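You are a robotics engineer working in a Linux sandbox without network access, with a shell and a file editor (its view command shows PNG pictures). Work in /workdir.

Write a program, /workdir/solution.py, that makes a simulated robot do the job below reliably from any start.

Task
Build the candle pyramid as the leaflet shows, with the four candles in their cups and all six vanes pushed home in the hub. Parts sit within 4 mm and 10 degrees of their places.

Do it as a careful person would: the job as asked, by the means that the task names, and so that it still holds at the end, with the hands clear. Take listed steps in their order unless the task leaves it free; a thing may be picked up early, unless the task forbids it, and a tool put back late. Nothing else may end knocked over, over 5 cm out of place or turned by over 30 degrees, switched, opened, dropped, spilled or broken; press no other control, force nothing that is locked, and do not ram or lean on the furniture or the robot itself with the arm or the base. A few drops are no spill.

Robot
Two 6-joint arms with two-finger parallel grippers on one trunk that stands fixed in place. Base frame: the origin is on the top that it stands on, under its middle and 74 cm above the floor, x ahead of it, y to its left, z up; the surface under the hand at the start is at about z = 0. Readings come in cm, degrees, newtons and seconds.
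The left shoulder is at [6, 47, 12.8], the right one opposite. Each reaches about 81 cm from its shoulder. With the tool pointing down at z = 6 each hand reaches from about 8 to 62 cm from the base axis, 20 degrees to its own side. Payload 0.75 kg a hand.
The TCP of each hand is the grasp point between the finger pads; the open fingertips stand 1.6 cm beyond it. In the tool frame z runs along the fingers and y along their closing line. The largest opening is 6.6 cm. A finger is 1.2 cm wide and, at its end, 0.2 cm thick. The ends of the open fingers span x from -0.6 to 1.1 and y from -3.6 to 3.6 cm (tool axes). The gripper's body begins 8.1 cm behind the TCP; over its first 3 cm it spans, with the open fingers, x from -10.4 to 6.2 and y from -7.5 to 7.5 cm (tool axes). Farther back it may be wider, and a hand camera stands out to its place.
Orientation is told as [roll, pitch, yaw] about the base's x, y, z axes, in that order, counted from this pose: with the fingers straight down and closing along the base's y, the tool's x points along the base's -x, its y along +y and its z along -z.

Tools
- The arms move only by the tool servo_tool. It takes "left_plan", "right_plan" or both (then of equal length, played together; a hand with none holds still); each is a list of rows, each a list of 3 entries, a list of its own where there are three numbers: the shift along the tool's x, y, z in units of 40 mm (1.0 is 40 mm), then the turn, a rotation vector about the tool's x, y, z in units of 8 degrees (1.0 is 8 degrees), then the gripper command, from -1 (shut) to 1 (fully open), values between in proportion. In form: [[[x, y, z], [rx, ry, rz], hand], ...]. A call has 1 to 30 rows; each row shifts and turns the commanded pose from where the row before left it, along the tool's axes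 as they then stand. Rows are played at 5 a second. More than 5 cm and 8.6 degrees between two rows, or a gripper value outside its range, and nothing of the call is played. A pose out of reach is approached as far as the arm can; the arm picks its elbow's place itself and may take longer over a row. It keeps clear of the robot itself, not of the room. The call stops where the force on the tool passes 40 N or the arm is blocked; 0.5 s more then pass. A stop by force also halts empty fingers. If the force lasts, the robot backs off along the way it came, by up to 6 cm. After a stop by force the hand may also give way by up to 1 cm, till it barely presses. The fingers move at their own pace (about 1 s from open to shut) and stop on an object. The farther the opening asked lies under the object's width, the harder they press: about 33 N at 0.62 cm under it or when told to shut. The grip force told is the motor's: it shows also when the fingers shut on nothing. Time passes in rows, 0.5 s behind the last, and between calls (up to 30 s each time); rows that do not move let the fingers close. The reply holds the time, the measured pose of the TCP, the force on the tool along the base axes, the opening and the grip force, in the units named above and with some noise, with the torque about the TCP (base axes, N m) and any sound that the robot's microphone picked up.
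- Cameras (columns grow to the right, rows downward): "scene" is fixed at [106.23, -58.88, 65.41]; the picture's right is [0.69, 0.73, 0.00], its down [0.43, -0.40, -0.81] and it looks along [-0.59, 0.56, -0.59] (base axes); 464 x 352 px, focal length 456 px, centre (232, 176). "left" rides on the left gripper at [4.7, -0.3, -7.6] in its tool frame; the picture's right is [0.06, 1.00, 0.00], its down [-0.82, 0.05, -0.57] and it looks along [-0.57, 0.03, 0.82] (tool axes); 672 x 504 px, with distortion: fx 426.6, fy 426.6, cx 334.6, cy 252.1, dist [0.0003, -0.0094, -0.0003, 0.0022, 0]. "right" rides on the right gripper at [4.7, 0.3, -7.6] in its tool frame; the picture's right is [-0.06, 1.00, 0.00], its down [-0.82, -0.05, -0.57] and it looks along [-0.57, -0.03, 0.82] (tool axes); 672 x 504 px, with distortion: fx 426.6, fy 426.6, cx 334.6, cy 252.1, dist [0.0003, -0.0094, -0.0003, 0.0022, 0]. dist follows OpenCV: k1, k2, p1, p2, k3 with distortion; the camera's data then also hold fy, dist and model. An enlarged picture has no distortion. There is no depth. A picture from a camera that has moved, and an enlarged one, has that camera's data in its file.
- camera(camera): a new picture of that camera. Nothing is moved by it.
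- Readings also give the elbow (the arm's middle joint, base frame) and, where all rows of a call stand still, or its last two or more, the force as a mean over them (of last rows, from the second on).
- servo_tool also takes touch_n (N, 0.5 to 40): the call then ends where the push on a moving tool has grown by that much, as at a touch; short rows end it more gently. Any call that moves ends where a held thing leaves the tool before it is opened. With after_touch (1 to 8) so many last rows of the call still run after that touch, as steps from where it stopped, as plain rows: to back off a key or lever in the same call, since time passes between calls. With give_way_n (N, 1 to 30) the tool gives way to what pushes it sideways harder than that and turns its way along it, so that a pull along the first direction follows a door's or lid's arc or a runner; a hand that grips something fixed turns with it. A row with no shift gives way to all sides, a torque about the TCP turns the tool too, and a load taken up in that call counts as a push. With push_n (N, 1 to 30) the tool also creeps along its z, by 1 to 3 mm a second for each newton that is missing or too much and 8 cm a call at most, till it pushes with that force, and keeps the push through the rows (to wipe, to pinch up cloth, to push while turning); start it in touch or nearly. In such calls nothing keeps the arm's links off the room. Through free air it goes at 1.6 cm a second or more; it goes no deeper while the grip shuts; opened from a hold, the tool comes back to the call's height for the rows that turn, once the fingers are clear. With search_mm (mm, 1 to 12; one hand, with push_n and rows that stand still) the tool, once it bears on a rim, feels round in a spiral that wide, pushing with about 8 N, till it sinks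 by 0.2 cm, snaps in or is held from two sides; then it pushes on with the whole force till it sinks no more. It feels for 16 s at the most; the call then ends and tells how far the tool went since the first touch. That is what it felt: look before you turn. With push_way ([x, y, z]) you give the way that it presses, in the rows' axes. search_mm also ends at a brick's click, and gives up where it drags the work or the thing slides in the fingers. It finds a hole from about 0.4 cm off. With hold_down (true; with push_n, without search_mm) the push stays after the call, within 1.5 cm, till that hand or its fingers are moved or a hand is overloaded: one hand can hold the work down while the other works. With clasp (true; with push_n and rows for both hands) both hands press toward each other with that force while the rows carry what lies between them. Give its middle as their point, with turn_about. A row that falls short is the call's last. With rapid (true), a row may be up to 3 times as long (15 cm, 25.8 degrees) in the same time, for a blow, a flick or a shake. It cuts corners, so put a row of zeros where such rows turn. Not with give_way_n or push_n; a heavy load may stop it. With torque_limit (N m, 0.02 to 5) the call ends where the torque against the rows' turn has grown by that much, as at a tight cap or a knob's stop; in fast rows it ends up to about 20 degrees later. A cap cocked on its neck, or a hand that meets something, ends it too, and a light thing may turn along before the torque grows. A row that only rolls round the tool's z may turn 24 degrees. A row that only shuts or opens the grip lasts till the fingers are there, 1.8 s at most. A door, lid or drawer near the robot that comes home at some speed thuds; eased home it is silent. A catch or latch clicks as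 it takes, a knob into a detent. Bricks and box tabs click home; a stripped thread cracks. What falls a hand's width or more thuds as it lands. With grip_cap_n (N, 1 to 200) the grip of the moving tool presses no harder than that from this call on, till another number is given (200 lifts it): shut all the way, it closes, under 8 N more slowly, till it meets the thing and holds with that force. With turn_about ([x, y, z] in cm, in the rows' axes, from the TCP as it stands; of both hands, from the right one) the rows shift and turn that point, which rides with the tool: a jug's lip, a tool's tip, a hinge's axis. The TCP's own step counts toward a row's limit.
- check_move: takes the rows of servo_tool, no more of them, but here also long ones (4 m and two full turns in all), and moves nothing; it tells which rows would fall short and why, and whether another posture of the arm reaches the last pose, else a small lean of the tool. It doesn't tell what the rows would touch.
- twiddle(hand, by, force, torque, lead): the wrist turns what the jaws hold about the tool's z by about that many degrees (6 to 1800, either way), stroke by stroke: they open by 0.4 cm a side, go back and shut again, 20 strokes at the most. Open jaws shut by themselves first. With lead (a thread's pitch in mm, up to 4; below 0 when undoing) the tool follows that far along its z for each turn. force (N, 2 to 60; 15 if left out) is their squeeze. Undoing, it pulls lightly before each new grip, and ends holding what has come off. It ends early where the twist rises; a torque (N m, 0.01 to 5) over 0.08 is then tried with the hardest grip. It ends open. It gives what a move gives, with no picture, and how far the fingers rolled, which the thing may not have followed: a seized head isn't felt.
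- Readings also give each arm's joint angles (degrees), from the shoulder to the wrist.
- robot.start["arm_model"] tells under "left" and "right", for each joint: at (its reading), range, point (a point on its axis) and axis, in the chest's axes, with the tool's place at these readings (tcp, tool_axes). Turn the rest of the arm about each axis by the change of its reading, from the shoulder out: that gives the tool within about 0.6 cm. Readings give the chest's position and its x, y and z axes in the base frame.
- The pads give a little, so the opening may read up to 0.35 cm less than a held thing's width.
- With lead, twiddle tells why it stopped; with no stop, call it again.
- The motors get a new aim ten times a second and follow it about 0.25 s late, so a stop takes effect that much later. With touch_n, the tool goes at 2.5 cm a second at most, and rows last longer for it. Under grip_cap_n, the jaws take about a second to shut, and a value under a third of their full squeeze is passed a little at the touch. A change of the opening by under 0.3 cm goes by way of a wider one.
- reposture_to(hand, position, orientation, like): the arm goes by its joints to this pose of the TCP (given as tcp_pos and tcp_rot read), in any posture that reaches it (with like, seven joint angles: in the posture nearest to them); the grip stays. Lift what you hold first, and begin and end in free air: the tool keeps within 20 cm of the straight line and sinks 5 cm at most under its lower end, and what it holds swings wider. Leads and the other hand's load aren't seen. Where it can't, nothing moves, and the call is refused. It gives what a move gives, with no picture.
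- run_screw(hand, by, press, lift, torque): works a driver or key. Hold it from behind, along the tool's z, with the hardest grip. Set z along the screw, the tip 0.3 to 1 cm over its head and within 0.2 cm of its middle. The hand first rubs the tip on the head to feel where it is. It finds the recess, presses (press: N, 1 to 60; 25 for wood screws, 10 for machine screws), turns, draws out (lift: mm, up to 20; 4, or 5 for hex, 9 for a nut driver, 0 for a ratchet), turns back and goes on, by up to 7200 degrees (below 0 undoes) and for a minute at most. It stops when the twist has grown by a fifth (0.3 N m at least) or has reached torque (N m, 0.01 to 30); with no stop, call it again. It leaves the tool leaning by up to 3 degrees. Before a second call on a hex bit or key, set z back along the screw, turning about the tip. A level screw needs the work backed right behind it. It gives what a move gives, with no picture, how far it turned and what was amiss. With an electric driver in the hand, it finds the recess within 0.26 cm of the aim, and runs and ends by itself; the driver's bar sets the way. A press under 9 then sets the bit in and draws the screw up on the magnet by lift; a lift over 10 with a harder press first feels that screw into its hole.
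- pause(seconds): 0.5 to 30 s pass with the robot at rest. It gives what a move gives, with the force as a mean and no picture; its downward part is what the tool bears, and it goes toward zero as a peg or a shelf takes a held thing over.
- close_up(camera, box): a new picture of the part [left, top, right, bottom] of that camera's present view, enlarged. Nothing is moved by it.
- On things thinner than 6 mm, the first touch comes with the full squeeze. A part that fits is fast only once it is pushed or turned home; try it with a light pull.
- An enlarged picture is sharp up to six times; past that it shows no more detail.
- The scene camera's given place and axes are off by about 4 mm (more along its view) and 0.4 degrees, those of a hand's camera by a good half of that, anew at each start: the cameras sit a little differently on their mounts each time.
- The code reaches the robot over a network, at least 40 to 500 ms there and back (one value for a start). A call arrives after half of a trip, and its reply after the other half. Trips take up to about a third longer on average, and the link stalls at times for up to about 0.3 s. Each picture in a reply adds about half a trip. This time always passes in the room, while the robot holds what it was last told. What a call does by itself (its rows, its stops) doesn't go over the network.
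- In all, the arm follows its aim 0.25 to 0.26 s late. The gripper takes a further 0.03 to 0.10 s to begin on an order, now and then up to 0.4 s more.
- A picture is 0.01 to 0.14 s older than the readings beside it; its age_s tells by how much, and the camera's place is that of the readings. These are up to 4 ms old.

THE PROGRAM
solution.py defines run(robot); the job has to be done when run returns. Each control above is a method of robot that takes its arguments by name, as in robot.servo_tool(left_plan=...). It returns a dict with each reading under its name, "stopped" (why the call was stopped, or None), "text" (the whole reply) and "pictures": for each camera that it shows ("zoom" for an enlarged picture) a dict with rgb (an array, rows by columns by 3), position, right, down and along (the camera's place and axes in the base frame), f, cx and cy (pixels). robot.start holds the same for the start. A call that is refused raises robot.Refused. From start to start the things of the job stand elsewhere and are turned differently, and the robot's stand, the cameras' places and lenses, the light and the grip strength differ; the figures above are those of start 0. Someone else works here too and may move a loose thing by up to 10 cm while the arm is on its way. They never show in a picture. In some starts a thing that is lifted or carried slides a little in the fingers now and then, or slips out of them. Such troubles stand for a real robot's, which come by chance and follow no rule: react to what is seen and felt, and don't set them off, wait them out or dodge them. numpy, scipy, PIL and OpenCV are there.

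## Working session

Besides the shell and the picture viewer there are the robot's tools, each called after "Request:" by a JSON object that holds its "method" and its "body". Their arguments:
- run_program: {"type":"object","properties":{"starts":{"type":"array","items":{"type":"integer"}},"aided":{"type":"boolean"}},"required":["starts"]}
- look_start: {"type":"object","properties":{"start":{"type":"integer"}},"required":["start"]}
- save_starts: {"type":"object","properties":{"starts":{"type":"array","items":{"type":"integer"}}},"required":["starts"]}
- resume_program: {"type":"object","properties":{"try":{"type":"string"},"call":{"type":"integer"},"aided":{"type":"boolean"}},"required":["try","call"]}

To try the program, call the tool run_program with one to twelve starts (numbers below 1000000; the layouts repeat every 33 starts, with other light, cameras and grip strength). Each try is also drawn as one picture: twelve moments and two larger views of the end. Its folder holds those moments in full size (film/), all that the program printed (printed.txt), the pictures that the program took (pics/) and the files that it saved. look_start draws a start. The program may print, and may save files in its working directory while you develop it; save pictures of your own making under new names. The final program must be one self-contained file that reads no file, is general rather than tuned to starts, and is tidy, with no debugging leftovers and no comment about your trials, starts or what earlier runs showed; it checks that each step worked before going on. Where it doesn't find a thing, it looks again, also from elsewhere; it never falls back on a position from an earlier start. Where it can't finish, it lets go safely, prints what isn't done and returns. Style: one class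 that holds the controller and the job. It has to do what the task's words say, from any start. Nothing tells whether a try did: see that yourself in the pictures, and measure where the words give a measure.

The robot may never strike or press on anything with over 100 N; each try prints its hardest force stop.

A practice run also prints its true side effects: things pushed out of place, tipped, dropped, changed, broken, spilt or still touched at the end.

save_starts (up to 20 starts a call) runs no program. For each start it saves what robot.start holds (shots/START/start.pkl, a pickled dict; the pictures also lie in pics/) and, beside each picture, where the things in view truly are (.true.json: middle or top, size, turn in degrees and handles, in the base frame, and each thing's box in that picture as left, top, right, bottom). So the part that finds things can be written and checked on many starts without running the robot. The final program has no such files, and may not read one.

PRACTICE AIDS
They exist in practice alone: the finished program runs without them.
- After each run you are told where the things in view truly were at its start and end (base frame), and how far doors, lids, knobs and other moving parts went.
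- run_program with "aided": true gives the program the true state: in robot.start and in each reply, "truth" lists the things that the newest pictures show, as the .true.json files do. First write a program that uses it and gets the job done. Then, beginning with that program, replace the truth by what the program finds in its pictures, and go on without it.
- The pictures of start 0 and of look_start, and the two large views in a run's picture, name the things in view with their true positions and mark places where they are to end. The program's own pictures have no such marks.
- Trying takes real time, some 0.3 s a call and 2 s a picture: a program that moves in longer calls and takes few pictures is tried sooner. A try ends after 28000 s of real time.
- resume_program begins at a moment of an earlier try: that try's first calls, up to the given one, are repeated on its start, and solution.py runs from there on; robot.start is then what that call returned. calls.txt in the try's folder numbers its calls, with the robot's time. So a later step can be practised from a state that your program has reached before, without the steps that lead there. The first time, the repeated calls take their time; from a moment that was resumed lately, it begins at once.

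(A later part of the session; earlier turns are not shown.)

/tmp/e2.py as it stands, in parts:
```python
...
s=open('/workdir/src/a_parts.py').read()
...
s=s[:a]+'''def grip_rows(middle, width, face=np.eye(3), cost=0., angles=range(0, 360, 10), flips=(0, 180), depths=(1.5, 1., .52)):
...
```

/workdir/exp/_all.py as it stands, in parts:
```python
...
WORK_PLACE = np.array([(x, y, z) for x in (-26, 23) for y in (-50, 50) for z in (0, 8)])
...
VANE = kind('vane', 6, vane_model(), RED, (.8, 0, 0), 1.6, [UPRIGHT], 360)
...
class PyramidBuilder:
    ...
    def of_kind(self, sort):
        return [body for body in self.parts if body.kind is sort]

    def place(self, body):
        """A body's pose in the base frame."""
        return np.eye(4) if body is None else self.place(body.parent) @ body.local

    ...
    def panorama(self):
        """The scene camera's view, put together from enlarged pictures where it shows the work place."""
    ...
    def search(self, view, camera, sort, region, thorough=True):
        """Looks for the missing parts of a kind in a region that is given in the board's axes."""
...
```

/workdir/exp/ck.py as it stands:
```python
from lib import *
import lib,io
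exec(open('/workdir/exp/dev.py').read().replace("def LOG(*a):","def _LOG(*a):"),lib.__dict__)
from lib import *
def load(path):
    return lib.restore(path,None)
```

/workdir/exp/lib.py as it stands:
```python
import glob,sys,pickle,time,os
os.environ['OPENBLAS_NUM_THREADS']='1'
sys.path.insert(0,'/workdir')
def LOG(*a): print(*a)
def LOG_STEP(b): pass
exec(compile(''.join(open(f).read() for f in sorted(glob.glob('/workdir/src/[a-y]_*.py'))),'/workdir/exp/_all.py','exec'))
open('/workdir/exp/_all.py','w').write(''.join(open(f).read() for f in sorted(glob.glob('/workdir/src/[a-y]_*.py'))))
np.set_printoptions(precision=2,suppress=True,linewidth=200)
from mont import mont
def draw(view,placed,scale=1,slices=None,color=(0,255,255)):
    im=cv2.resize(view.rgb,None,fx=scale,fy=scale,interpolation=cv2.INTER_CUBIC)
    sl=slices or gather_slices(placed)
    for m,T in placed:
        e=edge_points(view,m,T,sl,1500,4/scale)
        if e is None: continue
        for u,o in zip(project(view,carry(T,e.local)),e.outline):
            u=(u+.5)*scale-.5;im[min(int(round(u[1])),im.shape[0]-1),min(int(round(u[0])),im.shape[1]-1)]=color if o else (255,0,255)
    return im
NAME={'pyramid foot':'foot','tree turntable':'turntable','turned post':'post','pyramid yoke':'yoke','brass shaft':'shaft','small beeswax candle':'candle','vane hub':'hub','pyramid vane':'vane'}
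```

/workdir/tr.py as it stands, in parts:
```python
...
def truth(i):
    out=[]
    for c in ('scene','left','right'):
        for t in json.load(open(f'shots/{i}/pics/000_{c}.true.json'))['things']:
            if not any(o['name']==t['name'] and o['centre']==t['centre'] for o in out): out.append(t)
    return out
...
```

```bash
cd /workdir; cat tr.py; python3 -c "
from tr import *
for t in truth(28):
    print(t)
" | cut -c1-250; grep TRUTH runs/031_start61/log.txt | head -1; cat src/d_state.py
```

```text
import json,pickle,sys
def truth(i):
    out=[]
    for c in ('scene','left','right'):
        for t in json.load(open(f'shots/{i}/pics/000_{c}.true.json'))['things']:
            if not any(o['name']==t['name'] and o['centre']==t['centre'] for o in out): out.append(t)
    return out
if __name__=='__main__':
  for i in range(40):
    T=truth(i); d=pickle.load(open(f'shots/{i}/start.pkl','rb'))
    s=f'{i:2d} '
    for n in ('pyramid foot','vane hub','tree turntable','pyramid yoke','brass shaft'):
        for t in T:
            if t['name']==n: s+=f"{n.split()[-1][:4]} {t['centre']} y{t['yaw']:.0f} t{t['tilt']} | "
    print(s)
  for i in range(40):
    T=truth(i); d=pickle.load(open(f'shots/{i}/start.pkl','rb'))
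    s=f'{i:2d} '
    for n in ('turned post','small beeswax candle','pyramid vane'):
        s+=n.split()[-1]+' '
        for t in T:
            if t['name']==n: s+=f"{t['centre'][0]},{t['centre'][1]}/{t['yaw']:.0f} "
    print(s, set(t['name'] for t in T)-{'pyramid foot','vane hub','tree turntable','pyramid yoke','brass shaft','turned post','small beeswax candle','pyramid vane'})
  for i in range(40):
    d=pickle.load(open(f'shots/{i}/start.pkl','rb'))
    print(i,d['left_tcp_pos'],d['right_tcp_pos'],d['chest position'],d['arm_model']['left']['point'][1],d['scene']['position'],d['scene']['f'],d['left']['f'],d['left']['dist'],d['left']['rgb'].shape)
{'name': 'pyramid foot', 'centre': [52.6, -6.4, 2.9], 'size': [17.3, 17.3, 3.0], 'yaw': -110.0, 'tilt': 0, 'foot_top_z': [1.4, 4.4], 'box': [205, 184, 259, 229]}
{'name': 'tree turntable', 'centre': [72.7, -21.7, 3.8], 'size': [8.0, 8.0, 4.8], 'yaw': 168.0, 'tilt': 0, 'foot_top_z': [1.4, 6.2], 'box': [256, 258, 286, 288]}
{'name': 'turned post', 'centre': [58.7, -32.1, 2.2], 'size': [1.6, 1.6, 13.7], 'yaw': 57.0, 'tilt': 90, 'foot_top_z': [1.4, 3.0], 'box': [193, 261, 221, 305]}
{'name': 'turned post', 'centre': [63.7, -32.1, 2.2], 'size': [1.6, 1.6, 13.7], 'yaw': 57.0, 'tilt': 90, 'foot_top_z': [1.4, 3.0], 'box': [210, 268, 237, 314]}
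{'name': 'pyramid yoke', 'centre': [67.2, 12.2, 2.0], 'size': [15.6, 2.4, 1.2], 'yaw': 177.0, 'tilt': 0, 'foot_top_z': [1.4, 2.6], 'box': [273, 173, 318, 197]}
{'name': 'brass shaft', 'centre': [52.7, -27.7, 2.6], 'size': [0.8, 0.8, 17.0], 'yaw': -179.0, 'tilt': 90, 'foot_top_z': [2.1, 3.1], 'box': [180, 235, 213, 285]}
{'name': 'small beeswax candle', 'centre': [45.8, -36.7, 4.3], 'size': [1.4, 1.4, 5.8], 'yaw': 91.0, 'tilt': 0, 'foot_top_z': [1.4, 7.2], 'box': [153, 264, 161, 277]}
{'name': 'small beeswax candle', 'centre': [45.7, -31.9, 4.3], 'size': [1.4, 1.4, 5.8], 'yaw': 91.0, 'tilt': 0, 'foot_top_z': [1.4, 7.2], 'box': [163, 250, 171, 263]}
{'name': 'small beeswax candle', 'centre': [45.7, -27.1, 4.3], 'size': [1.4, 1.4, 5.8], 'yaw': 91.0, 'tilt': 0, 'foot_top_z': [1.4, 7.2], 'box': [173, 237, 180, 250]}
{'name': 'small beeswax candle', 'centre': [45.6, -22.3, 4.3], 'size': [1.4, 1.4, 5.8], 'yaw': 91.0, 'tilt': 0, 'foot_top_z': [1.4, 7.2], 'box': [183, 224, 189, 237]}
{'name': 'vane hub', 'centre': [38.1, -39.6, 3.0], 'size': [5.9, 5.9, 6.0], 'yaw': 88.0, 'tilt': 0, 'foot_top_z': [0.0, 6.0], 'box': [117, 259, 140, 280]}
{'name': 'pyramid vane', 'centre': [49.5, 12.8, 2.1], 'size': [3.0, 1.4, 9.0], 'yaw': 91.0, 'tilt': 90, 'foot_top_z': [1.4, 2.8], 'box': [237, 160, 261, 172]}
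{'name': 'pyramid vane', 'centre': [49.4, 19.0, 2.1], 'size': [3.0, 1.4, 9.0], 'yaw': 91.0, 'tilt': 90, 'foot_top_z': [1.4, 2.8], 'box': [245, 150, 268, 161]}
{'name': 'pyramid vane', 'centre': [49.3, 25.2, 2.1], 'size': [3.0, 1.4, 9.0], 'yaw': 91.0, 'tilt': 90, 'foot_top_z': [1.4, 2.8], 'box': [252, 140, 275, 151]}
{'name': 'pyramid vane', 'centre': [49.3, 31.4, 2.1], 'size': [3.0, 1.4, 9.0], 'yaw': 91.0, 'tilt': 90, 'foot_top_z': [1.4, 2.8], 'box': [258, 131, 281, 141]}
{'name': 'pyramid vane', 'centre': [63.4, 19.1, 2.1], 'size': [3.0, 1.4, 9.0], 'yaw': 91.0, 'tilt': 90, 'foot_top_z': [1.4, 2.8], 'box': [280, 162, 305, 173]}
[21 39s] TRUTH foot d[0.32 0.11 0.14] | turntable d[ 0.47  0.1  -0.13] | post d[ 0.34  0.13 -0.  ] | post d[0.34 0.08 0.01] | yoke d[ 0.44  0.1  -0.14] | shaft d[ 0.45  0.07 -0.03] | candle d[ 0.4   0.11 -0.  ] | candle d[0.34 0.09 0.  ] | candle d[0.29 0.09 0.  ] | candle d[ 0.36  0.09 -0.01] | hub d[0.31 0.13 0.12] | vane d[ 0.48  0.13 -0.02] | vane d[ 0.47  0.   -0.26] | vane d[ 0.42  0.14 -0.04] | vane d[ 0.61  0.12 -0.32] | vane d[ 0.42  0.12 -0.01] | vane d[ 0.31  6.51 -0.29] | 


# ---------------------------------------------------------------- the controller and the job

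PLAY = spread(.04, .15)  # what the model of an arm leaves unexplained
BACK_OFF = 4.5  # from how far the open hand comes straight at a part
DETOUR = 4.  # the cost of putting a part down and taking it again
SKEWS = [0] + [sign * angle for angle in (10, 18, 26, 33, 40, 47) for sign in (-1, 1)]  # of the fingers to a part
LIFTS = np.array([(0, -7, 3, 0, 4, 0), (0, -16, 6, 0, 10, 0), (0, -30, 12, 0, 15, 0), (0, -35, 35, 0, 0, 0)])


class Trouble(Exception):
    """A step did not work."""


class PyramidBuilder:
    """Keeps track of every body with a Kalman filter, plans and makes the moves, and does the job's steps.

    The bodies form a tree. Each has a pose in its parent's axes and six errors in the filter: shift and turn in
    its own axes, or, for an arm, the offsets of its joint readings."""

    def __init__(self, robot):
        self.robot, self.random = robot, np.random.default_rng(0)
        self.bodies, self.doubt = [], np.zeros((0, 0))
        self.scene = self.add_camera('scene', None, np.eye(4), spread((.3, .3, .6), .4))
        self.left, self.right = self.arms = [self.add_arm(name, side) for name, side in (('left', 1), ('right', -1))]
        self.board = self.add_body('board', None, shift(54), spread((3, 5, .03), (.03, .03, 1.5)), board_model())
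        self.stand = self.add_body('stand', None, shift(30.5), spread((2, 4, .1), (.2, 1, 4)), stand_model())
        self.parts = []
        for sort in KINDS:
            for _ in range(sort.count):
                self.parts.append(self.add_body(sort.name, self.board, np.eye(4), PLAY, sort.model, sort))
        self.foot, self.hub = (self.of_kind(sort)[0] for sort in (FOOT, HUB))
        self.seats, self.refuted, self.prepared, self.wished = [], [], [], None
        self.straightened, self.last_trouble = 0, None
        self.read(robot.start)

    # ------------------------------------------------------------ where everything is

    def add_body(self, name, parent, local, doubt, model=None, sort=None):
        size = len(self.doubt)
        body = Record(name=name, parent=parent, local=local, model=model, kind=sort, known=sort is None, arm=None,
                      seat=None, stuck_in=None, finder=None, failures=0, relays=0, shunned=[],
                      columns=slice(size, size + 6))
        self.bodies.append(body)
        self.doubt = np.pad(self.doubt, (0, 6))
        self.doubt[size:, size:] = doubt
        return body

    def add_camera(self, name, parent, carrier, doubt):
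        picture = self.robot.start['pictures'][name]
        camera = self.add_body(name, parent, inverse(carrier) @ picture_pose(picture), doubt)
        camera.lens = make_view(picture)
        return camera

    def add_arm(self, name, side):
        start = self.robot.start
        arm = Record(name=name, side=side, offsets=np.zeros(6), q=read_joints(start, name), opening=6.6,
                     held=None, release=WIDEST, bias=np.zeros(6), adrift=True,
                     shoulder=np.add(start['chest position'], start['arm_model'][name]['point'][1]))
        arm.base = self.add_body('base', None, np.eye(4), spread(.3, .4))
        arm.flange = self.add_body('flange', arm.base, np.eye(4), np.diag(np.radians([1.5, 1, 1, 3, 3, 4]) ** 2))
        arm.flange.arm = arm
        arm.hand = self.add_body('hand', arm.flange, np.eye(4), PLAY)
        arm.camera = self.add_camera(name, arm.hand, read_pose(start, name), spread((.15, .15, .5), .25))
        return arm

    def of_kind(self, sort):
        return [body for body in self.parts if body.kind is sort]

    def place(self, body):
        """A body's pose in the base frame."""
        return np.eye(4) if body is None else self.place(body.parent) @ body.local

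    def relative(self, body, other):
        """A body's pose in another's axes."""
        return inverse(self.place(other)) @ self.place(body)

    def rates(self, body):
        """How a body moves in the base frame with each of the filter's errors."""
        rates = np.zeros((6, len(self.doubt)))
        while body is not None:
            arm = body.arm
            own = joint_twists(joint_frames(arm.shoulder, arm.q + arm.offsets)) if arm else twists(body.local)
            rates[:, body.columns] = twists(self.place(body.parent)) @ own
            body = body.parent
        return rates

    def relative_rates(self, body, other):
        return twists(inverse(self.place(body))) @ (self.rates(body) - self.rates(other))

    def spot_rates(self, body, other, spot):
        """How a body moves against another at a spot, in the base frame."""
        return np.c_[np.eye(3), -cross(spot, np.eye(3)).T] @ (self.rates(body) - self.rates(other))

    def put(self, body, parent, local, doubt):
        """Forgets what was known of a body, and takes it to be here."""
        body.parent, body.local, body.known = parent, local, True
        self.doubt[body.columns] = self.doubt[:, body.columns] = 0
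        self.doubt[body.columns, body.columns] = doubt

    def attach(self, body, parent):
        """From now on a body moves with this parent."""
        change = np.eye(len(self.doubt))
        change[body.columns] = self.relative_rates(body, parent)
        self.doubt = change @ self.doubt @ change.T
        body.local, body.parent = self.relative(body, parent), parent

    def loosen(self, body, doubt):
        self.doubt[body.columns, body.columns] += doubt

    def correct(self, gain, step, certainty):
        """Takes in a measurement that is told in units of its own prior spread."""
        self.doubt -= gain @ (np.eye(len(step)) - np.linalg.inv(np.eye(len(step)) + certainty)) @ gain.T
        self.doubt = (self.doubt + self.doubt.T) / 2
        errors = gain @ step
        for body in self.bodies:
            if body.arm:
                body.arm.offsets += np.degrees(errors[body.columns])
                body.local = tool_pose(body.arm.shoulder, body.arm.q + body.arm.offsets)
            else:
                body.local = body.local @ nudge(errors[body.columns])

    def assume(self, rates, miss, noise):
        """Takes in that something which changes at these rates with the filter's errors is off by miss."""
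        root = np.sqrt(rates @ self.doubt @ rates)
        self.correct((self.doubt @ rates / root)[:, None], np.array([miss * root / (root ** 2 + noise ** 2)]),
                     np.array([[(root / noise) ** 2]]))

    def read(self, reply):
        """Takes in a reply's readings. The tool's pose is told more finely than the joints, so both are used."""
        self.reply = reply
        for arm in self.arms:
            q = read_joints(reply, arm.name)
            frames = joint_frames(arm.shoulder, q)
            weights = np.r_[np.full(3, 100.), np.full(3, 1300.)]
            rates = weights[:, None] * (twists(inverse(frames[-1])) @ joint_twists(frames))
            misses = weights * offset(frames[-1], read_pose(reply, arm.name))
            self.set_joints(arm, q + np.degrees(np.linalg.solve(rates.T @ rates + 1700. ** 2 * np.eye(6), rates.T @ misses)))
            arm.gap = max(round(float(reply[arm.name + '_finger_gap']), 2), 0.)
            arm.hand.model = fingers_model(arm.gap)
        return reply

    def set_joints(self, arm, q):
        """Puts an arm into a posture; what was learnt of its play fades with the change."""
        kept, columns = np.exp(-norm(q - arm.q) / 25), arm.hand.columns
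        self.doubt[columns] *= kept
        self.doubt[:, columns] *= kept
        self.loosen(arm.hand, PLAY * (1 - kept ** 2))
        arm.hand.local = nudge(kept * offset(np.eye(4), arm.hand.local))
        arm.q, arm.flange.local = q, tool_pose(arm.shoulder, q + arm.offsets)

    def arm_solids(self, arm, q=None):
        """An arm's links and gripper as they are, or in another posture."""
        frames = [arm.base.local @ T for T in joint_frames(arm.shoulder, (arm.q if q is None else q) + arm.offsets)]
        return [(UPPER_ARM_MODEL, frames[1]), (FOREARM_MODEL, frames[3]),
                (gripper_model(round(arm.gap, 1)), frames[6] @ arm.hand.local)]

    def other(self, arm):
        return self.left if arm is self.right else self.right

    def solids(self, without=()):
        """The models and poses of all that is known, but for some bodies or arms."""
        things = [body for body in [self.board, self.stand] + self.parts if body.known and body not in without]
        return ([(body.model, self.place(body)) for body in things]
                + [solid for arm in self.arms if arm not in without for solid in self.arm_solids(arm)])
```

```bash
cd /workdir; cat src/e_look.py
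```

```text
    # ------------------------------------------------------------ looking

    def picture(self, camera, points=None):
        """A new view, enlarged round some points where that shows them better."""
        lens, zoom = camera.lens, 1
        if points is not None:
            points = carry(inverse(self.place(camera)), points)
            pixels = project(lens, points)
            low, high = np.clip((pixels.min(0), pixels.max(0)), 0, lens.size)
            zoom = min(6., (lens.size / (high - low + 1)).min(), FINEST * np.median(points[:, 2]) / lens.f)
        if zoom > 1.3:
            half = lens.size / zoom / 2
            middle = np.clip((low + high) / 2, half, lens.size - half)
            reply = self.robot.close_up(camera=camera.name, box=np.r_[middle - half, middle + half].tolist())
        else:
            reply = self.robot.camera(camera=camera.name)
        view = make_view(reply['pictures']['zoom' if zoom > 1.3 else camera.name])
        self.find_cast(view, camera)
        return view

    def find_cast(self, view, camera):
        """Tells a picture's colour cast from the board."""
        eye = inverse(self.place(camera))
        grid = np.stack(np.meshgrid(np.arange(-15, 16, 1.5), np.arange(-39, 40, 1.5), BOARD_TOP + .05), -1).reshape(-1, 3)
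        points = carry(eye @ self.place(self.board), grid)
        points = points[inside(view, project(view, points)) & (points[:, 2] > 3)]
        points = points[::len(points) // 200 + 1]
        if len(points) > 30:
            points = points[~hidden(points, gather_slices([(model, eye @ T) for model, T in self.solids()]))]
        if len(points) > 30:
            columns, rows = project(view, points).astype(int).T
            camera.lens.cast = np.median(tints(cv2.blur(view.rgb, (3, 3))[rows, columns]), 1) - BOARD_TINTS
        view.cast = camera.lens.cast

    def panorama(self):
        """The scene camera's view, put together from enlarged pictures where it shows the work place."""
        wide, zoom = self.picture(self.scene), 3
        view = enlarged(wide, zoom)
        grid = np.stack(np.meshgrid(np.arange(-24, 23, 2), np.arange(-46, 47, 2), (0, 6)), -1).reshape(-1, 3)
        pixels = project(wide, carry(self.relative(self.board, self.scene), grid))
        tile = wide.size / (zoom + 1)
        for corner in tile * [(i, j) for i in range(zoom + 1) for j in range(zoom + 1)]:
            if ((pixels > corner) & (pixels < corner + tile)).all(1).sum() > 8:
                reply = self.robot.close_up(camera='scene', box=np.r_[corner, corner + tile].tolist())
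                paste(view, make_view(reply['pictures']['zoom']))
        return view

    def hiders(self, camera, model, without):
        """A function that gives the slices that may hide a model, for each pose of it in the camera's axes."""
        eye = inverse(self.place(camera))
        others = [(other, eye @ T) for other, T in self.solids(without)]
        spheres = np.array([carry(T, other.middle) for other, T in others]), np.array([m.radius for m, _ in others])

        def slices(T):
            middle = carry(T, model.middle)
            along = np.clip(spheres[0] @ unit(middle), 0, norm(middle))
            near = norm(spheres[0] - along[:, None] * unit(middle), axis=1) < spheres[1] + model.radius
            return gather_slices([(model, T)] + [solid for solid, close in zip(others, near) if close])
        return slices

    def try_fit(self, view, camera, body, group=None, slack=0.):
        """Fits a body to a view, within what the filter and some slack leave open; take_fit accepts the result.

        With a group of bodies, these are fitted in its stead, as one thing that goes with it."""
        model = joined([(member.model, self.relative(member, body)) for member in group]) if group else body.model
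        rates, T = self.relative_rates(body, camera), self.relative(body, camera)
        slices = self.hiders(camera, model, (group or [body]) + [arm for arm in self.arms if body is arm.hand])
        edges = edge_points(view, model, T, slices(T), 80)
        if edges is None:
            return None
        doubt = self.doubt.copy()
        doubt[body.columns, body.columns] += slack
        root = np.linalg.cholesky(rates @ doubt @ rates.T + fit_noise(view, edges.local, T) * (60 if group else 1))
        result = fit(view, model, T, root, slices, self.random)
        if result:
            result.body, result.slack, result.gain = body, slack, np.linalg.solve(root, rates @ doubt).T
        return result

    def take_fit(self, result):
        self.loosen(result.body, result.slack)
        self.correct(result.gain, result.z, result.certainty)

    def slack(self, body):
        """How a part may have moved unnoticed: in the fingers, in its seat, or on what it lies on."""
        if body.parent.name == 'hand':
            frame, doubt = inverse(body.local) @ shift(.3, 0, 1), spread((.3, .06, .3), (2, 6, 2))
        elif body.seat:
            frame, doubt = inverse(self.place(body)) @ self.home(body.seat), spread((.2, .2, .12), (2.5, 2.5, 8))
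        else:
            frame = inverse(self.place(body)) @ shift(*carry(self.place(body), body.model.middle))
            doubt = spread((.4, .4, .08), (1.5, 1.5, 4))
        return twists(frame) @ doubt @ twists(frame).T

    def stir(self, body, share):
        """Allows for a share of a part's slack since it was last seen. One that stands in a seat stays down in it."""
        self.loosen(body, share * self.slack(body))
        if body.seat and body.kind is not VANE:
            miss = carry(self.home(body.seat), body.model.middle) - self.middle(body)
            self.assume(self.spot_rates(body, self.foot, self.middle(body))[2], miss[2], .08)

    def track(self, view, camera, body):
        """Follows a body in a view, with more and more slack if it fits badly where it should be.

        True: seen; False: not there; None: this view cannot tell."""
        best = self.try_fit(view, camera, body)
        if best is None or best.length < 2.5 or (best.share < .3 and best.sway > 8):
            return None
        for scale in (.15, 1, 6) if body.kind and best.share > .25 and best.length > 5 else ():
            if best.score < .82 or norm(best.z) > 4:
                result = self.try_fit(view, camera, body, slack=scale * self.slack(body))
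                gained = result and result.score - best.score + .03 * max(norm(best.z) - 3, 0)
                if result and result.length > .75 * best.length and result.score > .7 and gained > .07:
                    best = result
        if best.score < .64:
            return False if best.share > .3 else None
        self.take_fit(best)
        return True

    def look(self, camera, bodies, points=None):
        """Takes a picture of some bodies, or of these points of them, and follows them in it."""
        if points is None:
            points = np.concatenate([carry(self.place(body), body.model.corners) for body in bodies])
        view = self.picture(camera, np.concatenate([points + way for way in (*np.eye(3), *-np.eye(3))]))
        return [self.track(view, camera, body) for body in bodies]

    def overlaps(self, body, T):
        """Whether a part with this pose in the board's axes would be where a known one is."""
        dots = carry(self.place(self.board) @ T, body.model.dots[::4])
        return any((distances(boxes([(other.model, self.place(other))]), dots) < .7).mean() > .4
                   for other in self.parts if other.known and other is not body)

    def ground_under(self, points):
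        """The height of the table, the board or the foot under points that are given in the board's axes."""
        on_foot = self.foot.known & (norm(points[..., :2] - self.foot.local[:2, 3], axis=-1) < FOOT_RADIUS)
        return np.where(on_foot, BOARD_TOP + FOOT_TOP, BOARD_TOP * (np.abs(points[..., :2]) < (16.5, 41)).all(-1))

    def unexplained(self, view, camera, sort, region):
        """Lines of sight (board's axes) to patches in a kind's colour that no known thing accounts for."""
        board = self.relative(self.board, camera)
        corners = carry(board, region)
        distance = np.median(np.maximum(corners[:, 2], 10))
        part = window(view, project(view, corners), 0, min(1, 7 * distance / view.f))
        if part is None:
            return []
        spots = colour_spots(part, sort.material, sort.mark_size * part.f / distance)
        eye, rays = inverse(board)[:3, 3], sight_lines(part, spots) @ board[:3, :3]
        spots = eye + rays * ((BOARD_TOP + 1.5 - eye[2]) / np.minimum(rays[:, 2], -.05))[:, None]
        wanted = ((spots[:, :2] > region.min(0)[:2]) & (spots[:, :2] < region.max(0)[:2])).all(1)
        known = [(FITTINGS_MODEL if body is self.foot and self.seats and sort.material != DARK else body.model,
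                  self.relative(body, camera)) for body in self.parts + [self.stand] if body.known]
        wanted[wanted] = ~hidden(carry(board, spots + 2.5 * rays)[wanted], gather_slices(known))
        return unit(distinct(spots[wanted], 1, sort.mark_size, 24) - eye) if wanted.any() else []

    def guesses(self, view, camera, sort, ray, tumbled):
        """The best rough poses (board's axes) of a part whose mark is on a line of sight, with their scores."""
        board = self.relative(self.board, camera)
        eye = inverse(board)[:3, 3]
        spot = carry(board, eye + ray * (BOARD_TOP + 1.5 - eye[2]) / ray[2])
        scale = min(1., 11 * spot[2] / view.f)
        part = window(view, project(view, spot[None]), (2 * sort.model.radius + 2) * view.f / spot[2], scale)
        if part is None:
            return []

        def rate(rotations):
            poses = [board @ T for R in rotations for T in resting_poses(sort, eye, ray, R, self.ground_under)]
            rated = [rough_score(part, sort.model, T) for T in poses]
            return sorted([(score, inverse(board) @ T) for score, T in rated], key=lambda pair: -pair[0])

        if not tumbled:
            step = np.clip(110 / sort.model.radius, 12, 20)
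            return rate([turn(EZ, a) @ R for R in sort.rests for a in np.arange(0, sort.period, step)])[:4]
        rotations = [turn(EZ, a) @ turn(EY, np.degrees(np.arccos(b))) @ turn(EZ, c)
                     for a, b, c in self.random.uniform((0, -1, 0), (360, 1, 360), (2000, 3))]
        rated = rate([R for R in rotations if can_lie(sort.model, R)][:500])
        for count, angle in ((16, 13), (8, 7)):
            rated = rate([turn(self.random.normal(size=3), angle * (k > 0)) @ T[:3, :3]
                          for _, T in rated[:count] for k in range(16)])
        return rated[:4]

    def try_place(self, view, camera, body, T, free, wide=False):
        """Fits a part from a rough pose in the board's axes, flat on what it lies on or free to tilt."""
        doubt = spread((.7, .7, .5), (13, 13, 10)) if free else spread((.6, .6, .03), (.3, .3, 7))
        if wide:
            along = T[:2, :3] @ np.cov(body.model.corners.T) @ T[:2, :3].T
            doubt[:2, :2] += .12 * along
        axes = twists(inverse(T) @ shift(*carry(T, body.model.middle)))
        self.put(body, self.board, T, axes @ doubt @ axes.T)
        result = self.try_fit(view, camera, body)
        body.known = False
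        if result and result.share > .25 and can_lie(body.model, self.relative(camera, self.board) @ result.pose):
            eye = self.relative(camera, self.board)
            result.place, result.free = eye @ result.pose, free or abs(T[2, :3]).max() < .99
            if not free:
                ray = result.place[:3, 3] - eye[:3, 3]
                yaw = np.degrees(rotation_vector(result.place @ inverse(T))[2])
                result.place = pose(turn(EZ, yaw) @ T[:3, :3], eye[:3, 3] + ray * (T[2, 3] - eye[2, 3]) / ray[2])
            return result

    def polish(self, view, camera, body, T, free):
        """Fits a part again and again from a rough pose, in the end free to tilt if that fits clearly better."""
        best = self.try_place(view, camera, body, T, free, wide=True)
        for free in (free, True, True, True):
            if not best or best.score < .42:
                break
            T = best.place.copy()
            if free:
                T[:3, 3] = grounded(body.model, T, self.relative(camera, self.board)[:3, 3], self.ground_under)
            result = self.try_place(view, camera, body, T, free)
            if result and result.score > best.score + (.05 if free and not best.free else -.01):
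                best = result
            elif free:
                break
        return best

    def adopt(self, view, camera, sort, results, least):
        """Takes the best fits that do not overlap for missing parts of a kind."""
        for result in sorted(filter(None, results), key=lambda result: -result.score):
            body = next(iter(self.missing(sort)), None)
            refuted = any(was is sort and by is camera and norm(carry(result.place, sort.model.middle) - place) < 2
                          for was, by, place in self.refuted)
            if body and result.score > least and not refuted and not self.overlaps(body, result.place):
                result = self.try_place(view, camera, body, result.place, result.free)
                if result and result.score > least - .06:
                    body.known, body.finder = True, camera
                    self.take_fit(result)
                    LOG(body.name, 'adopt', result.free, round(result.score, 2)) if result.free or result.score < .84 else 0

    def missing(self, sort):
        return [body for body in self.of_kind(sort) if not body.known]

    def search(self, view, camera, sort, region, thorough=True):
        """Looks for the missing parts of a kind in a region that is given in the board's axes."""
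        results = []
        for tumbled, least in ((False, .8), (True, .68))[:1 + thorough]:
            missing = self.missing(sort)
            if missing:
                rays = self.unexplained(view, camera, sort, region)[:6 if tumbled else None]
                guesses = [guess for ray in rays for guess in self.guesses(view, camera, sort, ray, tumbled)]
                guesses = sorted(guesses, key=lambda guess: -guess[0])[:3 * len(missing) + 6]
                results += [self.polish(view, camera, missing[0], T, tumbled) for _, T in guesses]
                self.adopt(view, camera, sort, results, least)

    def survey(self):
        """Finds the board, the leaflet's stand and the parts in the scene camera's pictures."""
        view = self.panorama()
        small = window(view, np.array([(0, 0), view.size]), 0, .5)
        stores = joined([(sort.model, T) for sort in KINDS for T in STORES.get(sort.name, [])])
        for body, model in ((self.board, stores), (self.board, self.board.model), (self.stand, self.stand.model)):
            kept, body.model = body.model, model
            result = self.try_fit(view if model is stores else small, self.scene, body)
            body.model = kept
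            if result:
                self.take_fit(result)
                self.loosen(body, spread((.3, .3, 0), (0, 0, .3)))
        self.find_cast(view, self.scene)
        for sort in KINDS:
            results = [self.try_place(view, self.scene, self.missing(sort)[0], T, False) for T in STORES.get(sort.name, [])]
            self.adopt(view, self.scene, sort, results, .58)
        for thorough in (False, True):
            for sort in KINDS:
                self.search(view, self.scene, sort, WORK_PLACE, thorough)
```

```bash
cd /workdir; head -30 runs/031_start61/log.txt | cut -c1-400; for s in 34 71 90 41 35 53 59 60 96; do grep TRUTH runs/031_start$s/log.txt | head -1 | tr '|' '\n' | awk '{printf "%s", $0}' | sed 's/d\[/[/g' | cut -c1-600; echo; done; cat exp/off1.py; cat exp/t7.py
```

```text
[0 0s] start
[15 12s] shaft adopt False 0.75
[16 12s] group (0.77, np.float64(1.5))
[16 12s]   look left f427 hand+.89/z1.5/s1.0 foot+.86/z1.5/s.0 turn?.56/z1.9/s.1 yoke+.89/z1.9/s.9 vane+.96/z1.4/s.9 vane+.57>.89/z4.0/s.7 vane+.91/z1.2/s.8 vane+.82>.95/z2.4/s.8 vane+.92/z1.2/s.9 vane+.85/z2.0/s.8
[18 32s] group (0.7, np.float64(2.1))
[18 32s]   look left f427 hand+.97/z.9/s1.0 foot+.91/z4.1/s.7 turn+.35>>>.86/z3.4/s.5 post+.86/z2.9/s.8 post+.85/z1.3/s.7 yoke+.89/z3.1/s.9 shaf+.64>.87/z1.9/s.7 cand?.90/z.4/s.1 hub+.90/z1.6/s.2 vane?1.00/z1.0/s1.0
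[19 32s] group (0.74, np.float64(1.0))
[19 32s]   look right f427 hand+.99/z1.7/s1.0 foot+.92/z.8/s.4 turn+.85/z4.1/s.5 post+.95/z2.3/s.8 post+.96/z.8/s.8 yoke+.90/z1.8/s.5 shaf+.78/z1.2/s.9 cand+.83/z1.3/s.8 cand+.77/z1.5/s.8 cand+.74/z1.4/s.6 cand+.79/z.6/s.8 hub+.82/z3.2/s.6
[21 39s] group (0.86, np.float64(0.5))
[21 39s]   look right f427 hand+.97/z.9/s1.0 foot+.93/z.9/s.6 turn+.90/z1.4/s.5 post+.96/z1.6/s.9 post+.96/z1.2/s1.0 yoke+.91/z2.0/s.9 shaf+.87/z.5/s.9 vane?.57/z.2/s.0 vane+.84/z2.8/s.7 vane+.89/z.7/s.9 vane+.73/z.6/s.2 vane+.85/z1.4/s.9
[21 39s] TRUTH foot d[0.32 0.11 0.14] | turntable d[ 0.47  0.1  -0.13] | post d[ 0.34  0.13 -0.  ] | post d[0.34 0.08 0.01] | yoke d[ 0.44  0.1  -0.14] | shaft d[ 0.45  0.07 -0.03] | candle d[ 0.4   0.11 -0.  ] | candle d[0.34 0.09 0.  ] | candle d[0.29 0.09 0.  ] | candle d[ 0.36  0.09 -0.01] | hub d[0.31 0.13 0.12] | vane d[ 0.48  0.13 -0.02] | vane d[ 0.47  0.   -0.26] | vane d[ 0.42  0.14 -0.0
[21 39s] STEP 0 cpu 17 real 123 MB 202
[21 39s] foot turn -14
[23 74s]   look right f427 foot+.81/z.9/s.5
[24 74s]   look scene f2899 foot+.89/z1.0/s.5
[24 74s] moved [-0.02 -0.01  0.02] [ 0.14 -0.02  0.07]
[25 77s]   home_in [-0.05  0.03  0.01]
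[26 80s]   home_in [ 0.    0.05 -0.03]
[27 81s] gripped foot 2.09 2.2 32.7 0
[31 86s]   look scene f2903 foot+.91/z1.9/s.5
[33 90s]   look right f665 foot+.91/z.9/s.7
[33 90s] STEP 0 cpu 54 real 276 MB 202
[33 90s] prepare yoke None ('left', np.float64(2.2), 'right', np.float64(3.6))
[35 123s]   look left f427 yoke+.91/z1.5/s.9
[36 123s]   look scene f2900 yoke+.88/z1.0/s.9
[36 123s] moved [-0.06 -0.09 -0.02] [-0.08  0.25 -0.15]
[37 124s]   home_in [ 0.03 -0.   -0.06]
[38 127s]   home_in [-0.01 -0.01  0.  ]
[39 128s] gripped yoke 2.3 2.4 33.0 0
[41 129s]   look left f427 yoke+.89/z.5/s.9
[21 42s] TRUTH foot [-0.03 -0.13  0.13]  turntable [ 0.03 -0.21  0.03]  post [-0.08 -0.23  0.02]  post [ 0.08 -0.27  0.02]  yoke [-0.04 -0.27  0.14]  shaft [-0.49 -0.29 -0.05]  candle [ 0.02 -0.2  -0.01]  candle [-0.07 -0.18 -0.01]  candle [-0.12 -0.19 -0.02]  candle [-0.07 -0.19 -0.01]  hub [-0.15 -0.21 -0.03]  vane [ 0.07  6.25 -0.13]  vane [-0.1  -0.25 -0.15]  vane [ 0.09  0.07 -0.14]  vane [-0.12 -0.26 -0.13]  vane [-0.03  0.02 -0.29]  vane [-0.2  -0.24  0.13]  

[21 43s] TRUTH foot [ 0.43 -0.27  0.17]  turntable [ 0.5  -0.3   0.14]  post [ 0.5  -0.27 -0.01]  post [ 0.48 -0.28  0.03]  yoke [ 0.61 -0.21  0.06]  shaft [-0.08 -0.89 -0.11]  candle [ 0.36 -0.17 -0.02]  candle [ 0.31 -0.2  -0.02]  candle [ 0.32 -0.13 -0.02]  candle [ 0.39 -0.18 -0.03]  hub [ 0.46 -0.26  0.  ]  vane [ 0.56  6.02 -0.  ]  vane [ 0.54 -0.18  0.01]  vane [ 0.51 -0.16 -0.13]  vane [ 0.52 -0.23 -0.01]  vane [ 0.55 -0.16 -0.03]  vane [ 0.54 -0.19 -0.04]  

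[22 39s] TRUTH foot [ 0.34 -0.04  0.17]  turntable [ 0.28 -0.04  0.11]  post [0.24 0.   0.  ]  post [ 0.23  0.08 -0.  ]  yoke [ 0.62  0.09 -0.12]  shaft [ 0.33  0.03 -0.04]  candle [0.33 0.14 0.02]  candle [ 0.27 -0.14  0.  ]  candle [ 0.21  0.11 -0.01]  candle [ 0.21  0.1  -0.  ]  hub [ 0.33 -0.01  0.02]  vane [ 0.41 -0.02  0.12]  vane [ 0.55  0.19 -0.1 ]  vane [ 0.38  0.18 -0.17]  vane [0.51 6.19 0.14]  vane [ 0.63  0.04 -0.32]  vane [ 0.41 -0.01  0.03]  

[20 41s] TRUTH foot [ 0.46 -0.04  0.09]  turntable [ 0.5  -0.    0.18]  post [ 0.69 -0.03  0.06]  post [ 0.61 -0.03  0.03]  yoke [0.49 0.1  0.27]  shaft [ 0.25 -0.15 -0.02]  candle [0.49 0.05 0.  ]  candle [0.48 0.02 0.01]  candle [0.49 0.06 0.01]  candle [0.45 0.04 0.02]  hub [0.55 0.07 0.28]  vane [0.62 6.38 0.03]  vane [ 0.55  0.48 -0.31]  vane [0.43 0.   0.15]  vane [ 0.54  0.51 -0.27]  vane [ 0.55  0.49 -0.28]  vane [ 0.41  0.04 -0.03]  

[21 44s] TRUTH foot [-0.26 -0.07  0.21]  turntable [-0.25 -0.05  0.11]  post [-0.33 -0.03  0.03]  post [-0.32  0.04  0.04]  yoke [-0.2  -0.04  0.01]  shaft [-0.24  0.07 -0.01]  candle [-0.32  0.05 -0.  ]  candle [-0.37  0.02  0.  ]  candle [-0.39  0.06  0.  ]  candle [-0.27  0.05 -0.01]  hub [-0.37  0.09  0.06]  vane [-0.35 -0.   -0.02]  vane [-0.27  6.3  -0.16]  vane [-0.43  0.07 -0.15]  vane [-0.3  -0.03  0.  ]  vane [-0.36 -0.07  0.02]  vane [-0.35 -0.08  0.05]  

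[20 38s] TRUTH foot [-0.75  0.15  0.18]  turntable [-0.84 -0.1  -0.03]  post [-0.85 -0.03  0.02]  post [-0.84 -0.09  0.  ]  yoke [-0.45 -0.06 -0.29]  shaft [-1.35 -0.06 -0.02]  candle [-0.61  0.3   0.01]  candle [-0.67  0.27  0.  ]  candle [-0.76  0.2   0.01]  candle [-0.82  0.12  0.01]  hub [-0.79  0.19  0.18]  vane [-0.57  6.08 -0.2 ]  vane [-0.89 -0.1  -0.07]  vane [-1.08  0.1   0.11]  vane [-0.48  0.55 -0.31]  vane [-0.41  0.52 -0.3 ]  vane [-0.78 -0.04 -0.33]  

[21 37s] TRUTH foot [-0.15 -0.31  0.22]  turntable [-0.3  -0.24  0.05]  post [-0.19 -0.17  0.02]  post [-0.18 -0.27  0.02]  yoke [-0.19 -0.22  0.  ]  shaft [-0.74 -0.55 -0.04]  candle [-0.24 -0.22  0.01]  candle [-0.21 -0.23  0.  ]  candle [-0.23 -0.4   0.03]  candle [-0.29 -0.18  0.08]  hub [-0.21 -0.25  0.1 ]  vane [-0.33 -0.17 -0.09]  vane [-0.47  6.02 -0.01]  vane [-0.36 -0.34  0.12]  vane [-0.32 -0.35  0.12]  vane [-0.11 -0.26 -0.36]  vane [-0.28 -0.34 -0.07]  

[22 65s] TRUTH foot [-0.45  0.01  0.19]  turntable [-0.36 -0.31  0.01]  post [-0.48 -0.2   0.01]  post [-0.52 -0.22  0.01]  yoke [-0.14  0.54  0.34]  shaft [-0.39 -0.22 -0.01]  candle [-0.59 -0.28 -0.01]  candle [-0.58 -0.22 -0.  ]  candle [-0.57 -0.24 -0.01]  candle [-0.56 -0.2  -0.  ]  hub [-0.43 -0.06  0.13]  vane [-0.5  -0.12  0.11]  vane [-0.45 -0.09  0.2 ]  vane [-0.5  -0.14 -0.  ]  vane [-0.62  6.06 -0.  ]  vane [-0.48 -0.15 -0.1 ]  vane [-0.45 -0.17 -0.09]  

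[21 41s] TRUTH foot [ 0.29 -0.13  0.24]  turntable [ 0.21 -0.02  0.17]  post [ 0.34 -0.1   0.12]  post [ 0.33 -0.04  0.04]  yoke [ 0.3  -0.05  0.06]  shaft [-0.21  0.07 -0.03]  candle [ 0.16  0.16 -0.01]  candle [0.21 0.05 0.  ]  candle [0.25 0.06 0.02]  candle [0.21 0.06 0.  ]  hub [ 0.22 -0.02  0.17]  vane [ 0.2  -0.12  0.01]  vane [ 0.23  6.1  -0.  ]  vane [ 0.29  0.39 -0.37]  vane [ 0.23 -0.08 -0.01]  vane [ 0.3  -0.11 -0.1 ]  vane [ 0.2  -0.16  0.15]  

from lib import *
class Fake:
    def __init__(s,r):
        s.L=pickle.load(open(f'/workdir/runs/009_start{r}/log.pkl','rb'))
        st=pickle.load(open(f'/workdir/shots/0/start.pkl','rb'))
        s.state=dict(s.L[0]['state']);s.start=dict(s.state);s.start['arm_model']=st['arm_model']
        pk={l['cam']:l for l in s.L[::-1] if l['tag']=='park'}
        s.start['pictures']={'scene':s.L[0]['pic'],'left':pk['left']['pic'],'right':pk['right']['pic']}
    def camera(s,camera): return dict(s.state,pictures={camera:s.start['pictures'][camera]})
    def close_up(s,camera,box):
        t=f'tile{round(box[0]/116)}{round(box[1]/88)}'
        for l in s.L:
            if l['tag']==t: return dict(s.state,pictures={'zoom':l['pic']})
        p=dict(s.L[0]['pic']);b=[int(x) for x in box];p['rgb']=cv2.resize(p['rgb'][b[1]:b[3],b[0]:b[2]],None,fx=4,fy=4);p['f']*=4;p['cx']=(p['cx']-b[0])*4;p['cy']=(p['cy']-b[1])*4
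        return dict(s.state,pictures={'zoom':p})
def report(b,truth):
    out=[]
    for p in b.parts:
        if not p.known: out.append(p.name+' MISSING');continue
        c=carry(b.place(p),p.model.middle);ts=[t for t in truth if NAME.get(t['name'])==p.name]
        t=min(ts,key=lambda t:norm(c-t['centre']));p.name=='vane' and p is b.parts[-1] and out.append(f'n{len(ts)}');out.append(f"{p.name[:2]}{norm(c-t['centre']):.1f}"+(f"/t{angle_between(b.place(p)[:3,2],EZ):.0f}:{t['tilt']}" if p.name in('hub','yoke','turntable') else ''))
    return ' '.join(out)
if __name__=='__main__':
  import lib
  if len(sys.argv)>2: lib.LOG=lambda *a:None
  for r in sys.argv[1:]:
    f=Fake(r);b=PyramidBuilder(f);t=time.time();V=[];pan=b.panorama
    b.panorama=lambda:(V.append(pan()),V[-1])[1]
    b.survey();print(r,f'{time.time()-t:.1f}s',report(b,f.L[0]['truth']))
    eye=inverse(b.place(b.scene));cv2.imwrite(f'/tmp/s{r}.png',draw(V[0],[(m,eye@T) for m,T in b.solids()])[...,::-1])
from ck import *
import json
def pic(path):
    d=json.load(open(path+'.json'));d['rgb']=cv2.imread(path+'.png')[...,::-1].copy();return d
D='/workdir/runs/027_start7/'
b=load(D+'ck_0516_5.pkl')
for p in b.parts: p.shunned=[]
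class Rb:
    def __init__(s,names): s.names=list(names)
    def camera(s,camera): return {'pictures':{camera:pic(D+'pics/'+s.names.pop(0))}}
    def close_up(s,camera,box): return {'pictures':{'zoom':pic(D+'pics/'+s.names.pop(0))}}
ims=[]
def show(v,c):
    if b.hub.known:
        print('hub',b.middle(b.hub),b.hub.local[2,:3]);T=b.relative(b.hub,c);u=project(v,carry(T,b.hub.model.middle)[None])[0].astype(int)
        im=draw(v,[(b.hub.model,T)],gather_slices([(b.hub.model,T)]),2);ims.append(im[max(2*u[1]-150,0):2*u[1]+150,max(2*u[0]-150,0):2*u[0]+150]);b.hub.known=False
b.robot=Rb(['520_scene']+[f'{k}_zoom' for k in range(521,530)])
v=b.panorama();t=time.time();b.search_all(v,b.scene,WORK_PLACE);print('scene',b.hub.known,time.time()-t);show(v,b.scene)
for name in ('541_left','543_right','547_right','551_right','556_right'):
    arm=b.left if 'left' in name else b.right;P=pic(D+'pics/'+name);s=-arm.side
    nominal=pose(np.array([(.06*-s,1,0),(-.82,.05*-s,-.57),(-.57,.03*-s,.82)]).T,(4.7,.3*s,-7.6));u,_,w=np.linalg.svd(nominal[:3,:3]);nominal[:3,:3]=u@w
    b.set_joints(arm,joint_angles(arm.shoulder,picture_pose(P)@inverse(nominal)));b.loosen(arm.hand,spread(.2,.4))
    b.robot=Rb([name]);v=b.picture(arm.camera);r=[b.track(v,arm.camera,p) for p in b.parts if p.known][:4]
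    t=time.time();b.search_all(v,arm.camera,WORK_PLACE);print(name,r,b.hub.known,time.time()-t);show(v,arm.camera)
if ims: mont(ims,'/workdir/m.png',6,.8)
```

```bash
cd /workdir/exp; ls ../runs/031_start61/pics | grep png | head -30 | tr '\n' ' '; cat > replay.py <<'EOF'
from ck import *
import json
def pic(path):
    d=json.load(open(path+'.json'));d['rgb']=cv2.imread(path+'.png')[...,::-1].copy();return d
class Rb:
    def __init__(s,D,first):
        s.D=D;s.names=[os.path.basename(f)[:-4] for f in sorted(glob.glob(D+'/pics/*.png')) if int(os.path.basename(f).split('_')[0])>=first]
    def camera(s,camera):
        n=s.names.pop(0);assert camera in n,n
        return {'pictures':{camera:pic(s.D+'/pics/'+n)}}
    def close_up(s,camera,box):
        n=s.names.pop(0);assert 'zoom' in n,n
        return {'pictures':{'zoom':pic(s.D+'/pics/'+n)}}
EOF
cat > t10.py <<'EOF'
from replay import *
D='../runs/031_start61';b=load(D+'/ck_0021_0.pkl')
print([np.round(v.local[2,3],2) for v in b.of_kind(VANE)])
for v in b.of_kind(VANE): v.known=False
b.robot=Rb(D,1);print(b.robot.names[:20])
view=b.panorama()
tp=b.try_place
def spy(view,camera,body,T,free,wide=False):
    r=tp(view,camera,body,T,free,wide)
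    print('  ',T[:3,3],free,wide,'->',r and (r.place[:3,3],round(r.score,2),r.free));return r
b.try_place=spy
b.search(view,b.scene,VANE,WORK_PLACE,False)
print([np.round(v.local[2,3],2) for v in b.of_kind(VANE)])
EOF
python3 t10.py | tail -60
```

```text
000_left.png 000_right.png 000_scene.png 006_scene.png 007_zoom.png 008_zoom.png 009_zoom.png 010_zoom.png 011_zoom.png 012_zoom.png 013_zoom.png 014_zoom.png 015_zoom.png 016_zoom.png 017_left.png 021_left.png 022_right.png 025_right.png 028_right.png 029_zoom.png 038_zoom.png 040_zoom.png 043_left.png 044_zoom.png 050_left.png 053_left.png 054_zoom.png 059_left.png 060_zoom.png 064_right.png    [10.31 25.81  2.1 ] False True -> (array([10.23, 25.71,  2.1 ]), 0.94, np.False_)
   [10.23 25.71  2.1 ] False False -> (array([10.22, 25.71,  2.1 ]), 0.94, np.False_)
   [10.2  25.77  2.02] True False -> (array([ 9.95, 26.53,  1.17]), 0.94, True)
   [-4.11 32.57  2.45] False True -> (array([-3.61, 31.64,  2.45]), 0.96, np.False_)
   [-3.61 31.64  2.45] False False -> (array([-3.59, 31.57,  2.45]), 0.95, np.False_)
   [-3.79 32.04  2.03] True False -> (array([-4.1 , 32.68,  1.27]), 0.95, True)
   [10.03 26.42  2.43] False True -> (array([10.24, 25.8 ,  2.43]), 0.8, np.False_)
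   [10.24 25.8   2.43] False False -> (array([10.34, 25.42,  2.43]), 0.94, np.False_)
   [10.23 25.75  2.06] True False -> (array([ 9.96, 26.49,  1.22]), 0.94, True)
   [10.02 20.06  2.26] False True -> (array([10.24, 19.33,  2.26]), 0.9, np.False_)
   [10.24 19.33  2.26] False False -> (array([10.29, 19.38,  2.26]), 0.95, np.False_)
   [10.22 19.57  2.04] True False -> (array([ 9.95, 20.32,  1.13]), 0.93, True)
   [-4.15 13.81  2.26] False True -> (array([-3.73, 13.23,  2.26]), 0.95, np.False_)
   [-3.73 13.23  2.26] False False -> (array([-3.72, 13.2 ,  2.26]), 0.94, np.False_)
   [-3.81 13.38  2.04] True False -> (array([-4.12, 13.93,  1.33]), 0.96, True)
   [-3.97 26.43  2.44] False True -> (array([-3.63, 25.47,  2.44]), 0.94, np.False_)
   [-3.63 25.47  2.44] False False -> (array([-3.63, 25.41,  2.44]), 0.96, np.False_)
   [-3.81 25.79  2.01] True False -> (array([-4.12, 26.42,  1.31]), 0.96, True)
   [-4.05 19.87  2.27] False True -> (array([-3.7 , 19.44,  2.27]), 0.9, np.False_)
   [-3.7  19.44  2.27] False False -> (array([-3.71, 19.39,  2.27]), 0.95, np.False_)
   [-3.8  19.57  2.05] True False -> (array([-4.11, 20.21,  1.28]), 0.95, True)
   [ 8.58 19.62  2.1 ] False True -> (array([ 8.65, 19.53,  2.1 ]), 0.42, np.False_)
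   [ 8.65 19.53  2.1 ] False False -> (array([ 8.65, 19.52,  2.1 ]), 0.42, np.False_)
   [ 8.63 19.58  2.03] True False -> (array([ 8.94, 18.86,  2.95]), 0.42, True)
   [10.35 19.49  2.1 ] False True -> (array([10.24, 19.52,  2.1 ]), 0.96, np.False_)
   [10.24 19.52  2.1 ] False False -> (array([10.23, 19.51,  2.1 ]), 0.95, np.False_)
   [10.21 19.57  2.02] True False -> (array([ 9.97, 20.25,  1.23]), 0.95, True)
   [ 9.84 24.75  1.78] False True -> (array([10.09, 25.99,  1.78]), 0.94, np.False_)
   [10.09 25.99  1.78] False False -> (array([10.12, 26.  ,  1.78]), 0.94, np.False_)
   [10.21 25.74  2.07] True False -> (array([ 9.96, 26.5 ,  1.21]), 0.94, True)
   [ 8.71 25.81  2.1 ] False True -> (array([ 8.64, 25.75,  2.1 ]), 0.43, np.False_)
   [ 8.64 25.75  2.1 ] False False -> (array([ 8.63, 25.77,  2.1 ]), 0.42, np.False_)
   [ 8.61 25.84  2.02] True False -> (array([ 8.4 , 26.48,  1.26]), 0.4, True)
   [-4.15 18.51  1.77] False True -> (array([-3.95, 19.79,  1.77]), 0.95, np.False_)
   [-3.95 19.79  1.77] False False -> (array([-3.92, 19.8 ,  1.77]), 0.95, np.False_)
   [-3.79 19.56  2.07] True False -> (array([-4.21, 20.37,  1.12]), 0.96, True)
   [-3.73 25.53  2.1 ] False True -> (array([-3.74, 25.73,  2.1 ]), 0.91, np.False_)
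   [-3.74 25.73  2.1 ] False False -> (array([-3.78, 25.72,  2.1 ]), 0.96, np.False_)
   [-3.81 25.78  2.03] True False -> (array([-4.1 , 26.39,  1.34]), 0.96, True)
   [-5.42 31.94  2.1 ] False True -> (array([-5.34, 31.93,  2.1 ]), 0.36, np.False_)
   [-4.09 30.99  1.76] False True -> (array([-3.92, 32.22,  1.76]), 0.96, np.False_)
   [-3.92 32.22  1.76] False False -> (array([-3.9 , 32.22,  1.76]), 0.95, np.False_)
   [-3.78 31.96  2.04] True False -> (array([-4.09, 32.65,  1.31]), 0.95, True)
   [-4.19 26.17  1.93] False True -> (array([-4.4 , 26.36,  1.93]), 0.52, np.False_)
   [-4.4  26.36  1.93] False False -> (array([-4.44, 26.33,  1.93]), 0.5, np.False_)
   [-4.37 26.29  2.  ] True False -> (array([-4.07, 25.92,  2.5 ]), 0.54, True)
   [-5.54 13.1   2.1 ] False True -> (array([-5.39, 13.03,  2.1 ]), 0.39, np.False_)
   [-3.82 13.24  2.1 ] False True -> (array([-3.8 , 13.33,  2.1 ]), 0.97, np.False_)
   [-3.8  13.33  2.1 ] False False -> (array([-3.79, 13.33,  2.1 ]), 0.95, np.False_)
   [-3.83 13.39  2.02] True False -> (array([-4.13, 13.95,  1.3 ]), 0.96, True)
   [-4.83 20.22  2.1 ] False True -> (array([-4.71, 20.21,  2.1 ]), 0.59, np.False_)
   [-4.71 20.21  2.1 ] False False -> (array([-4.73, 20.23,  2.1 ]), 0.57, np.False_)
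   [-4.75 20.27  2.03] True False -> (array([-4.81, 20.3 ,  2.07]), 0.56, True)
   [-3.8  13.33  2.1 ] False False -> (array([-3.79, 13.33,  2.1 ]), 0.95, np.False_)
   [-3.61 31.64  2.45] False False -> (array([-3.59, 31.57,  2.45]), 0.95, np.False_)
   [-3.77 25.71  2.1 ] False False -> (array([-3.78, 25.72,  2.1 ]), 0.96, np.False_)
   [10.23 19.51  2.1 ] False False -> (array([10.23, 19.52,  2.1 ]), 0.95, np.False_)
   [-3.92 19.8   1.77] False False -> (array([-3.92, 19.82,  1.77]), 0.95, np.False_)
   [10.12 26.    1.78] False False -> (array([10.12, 26.01,  1.78]), 0.94, np.False_)
[np.float64(2.1), np.float64(2.44), np.float64(2.1), np.float64(2.1), np.float64(1.77), np.float64(1.78)]
```

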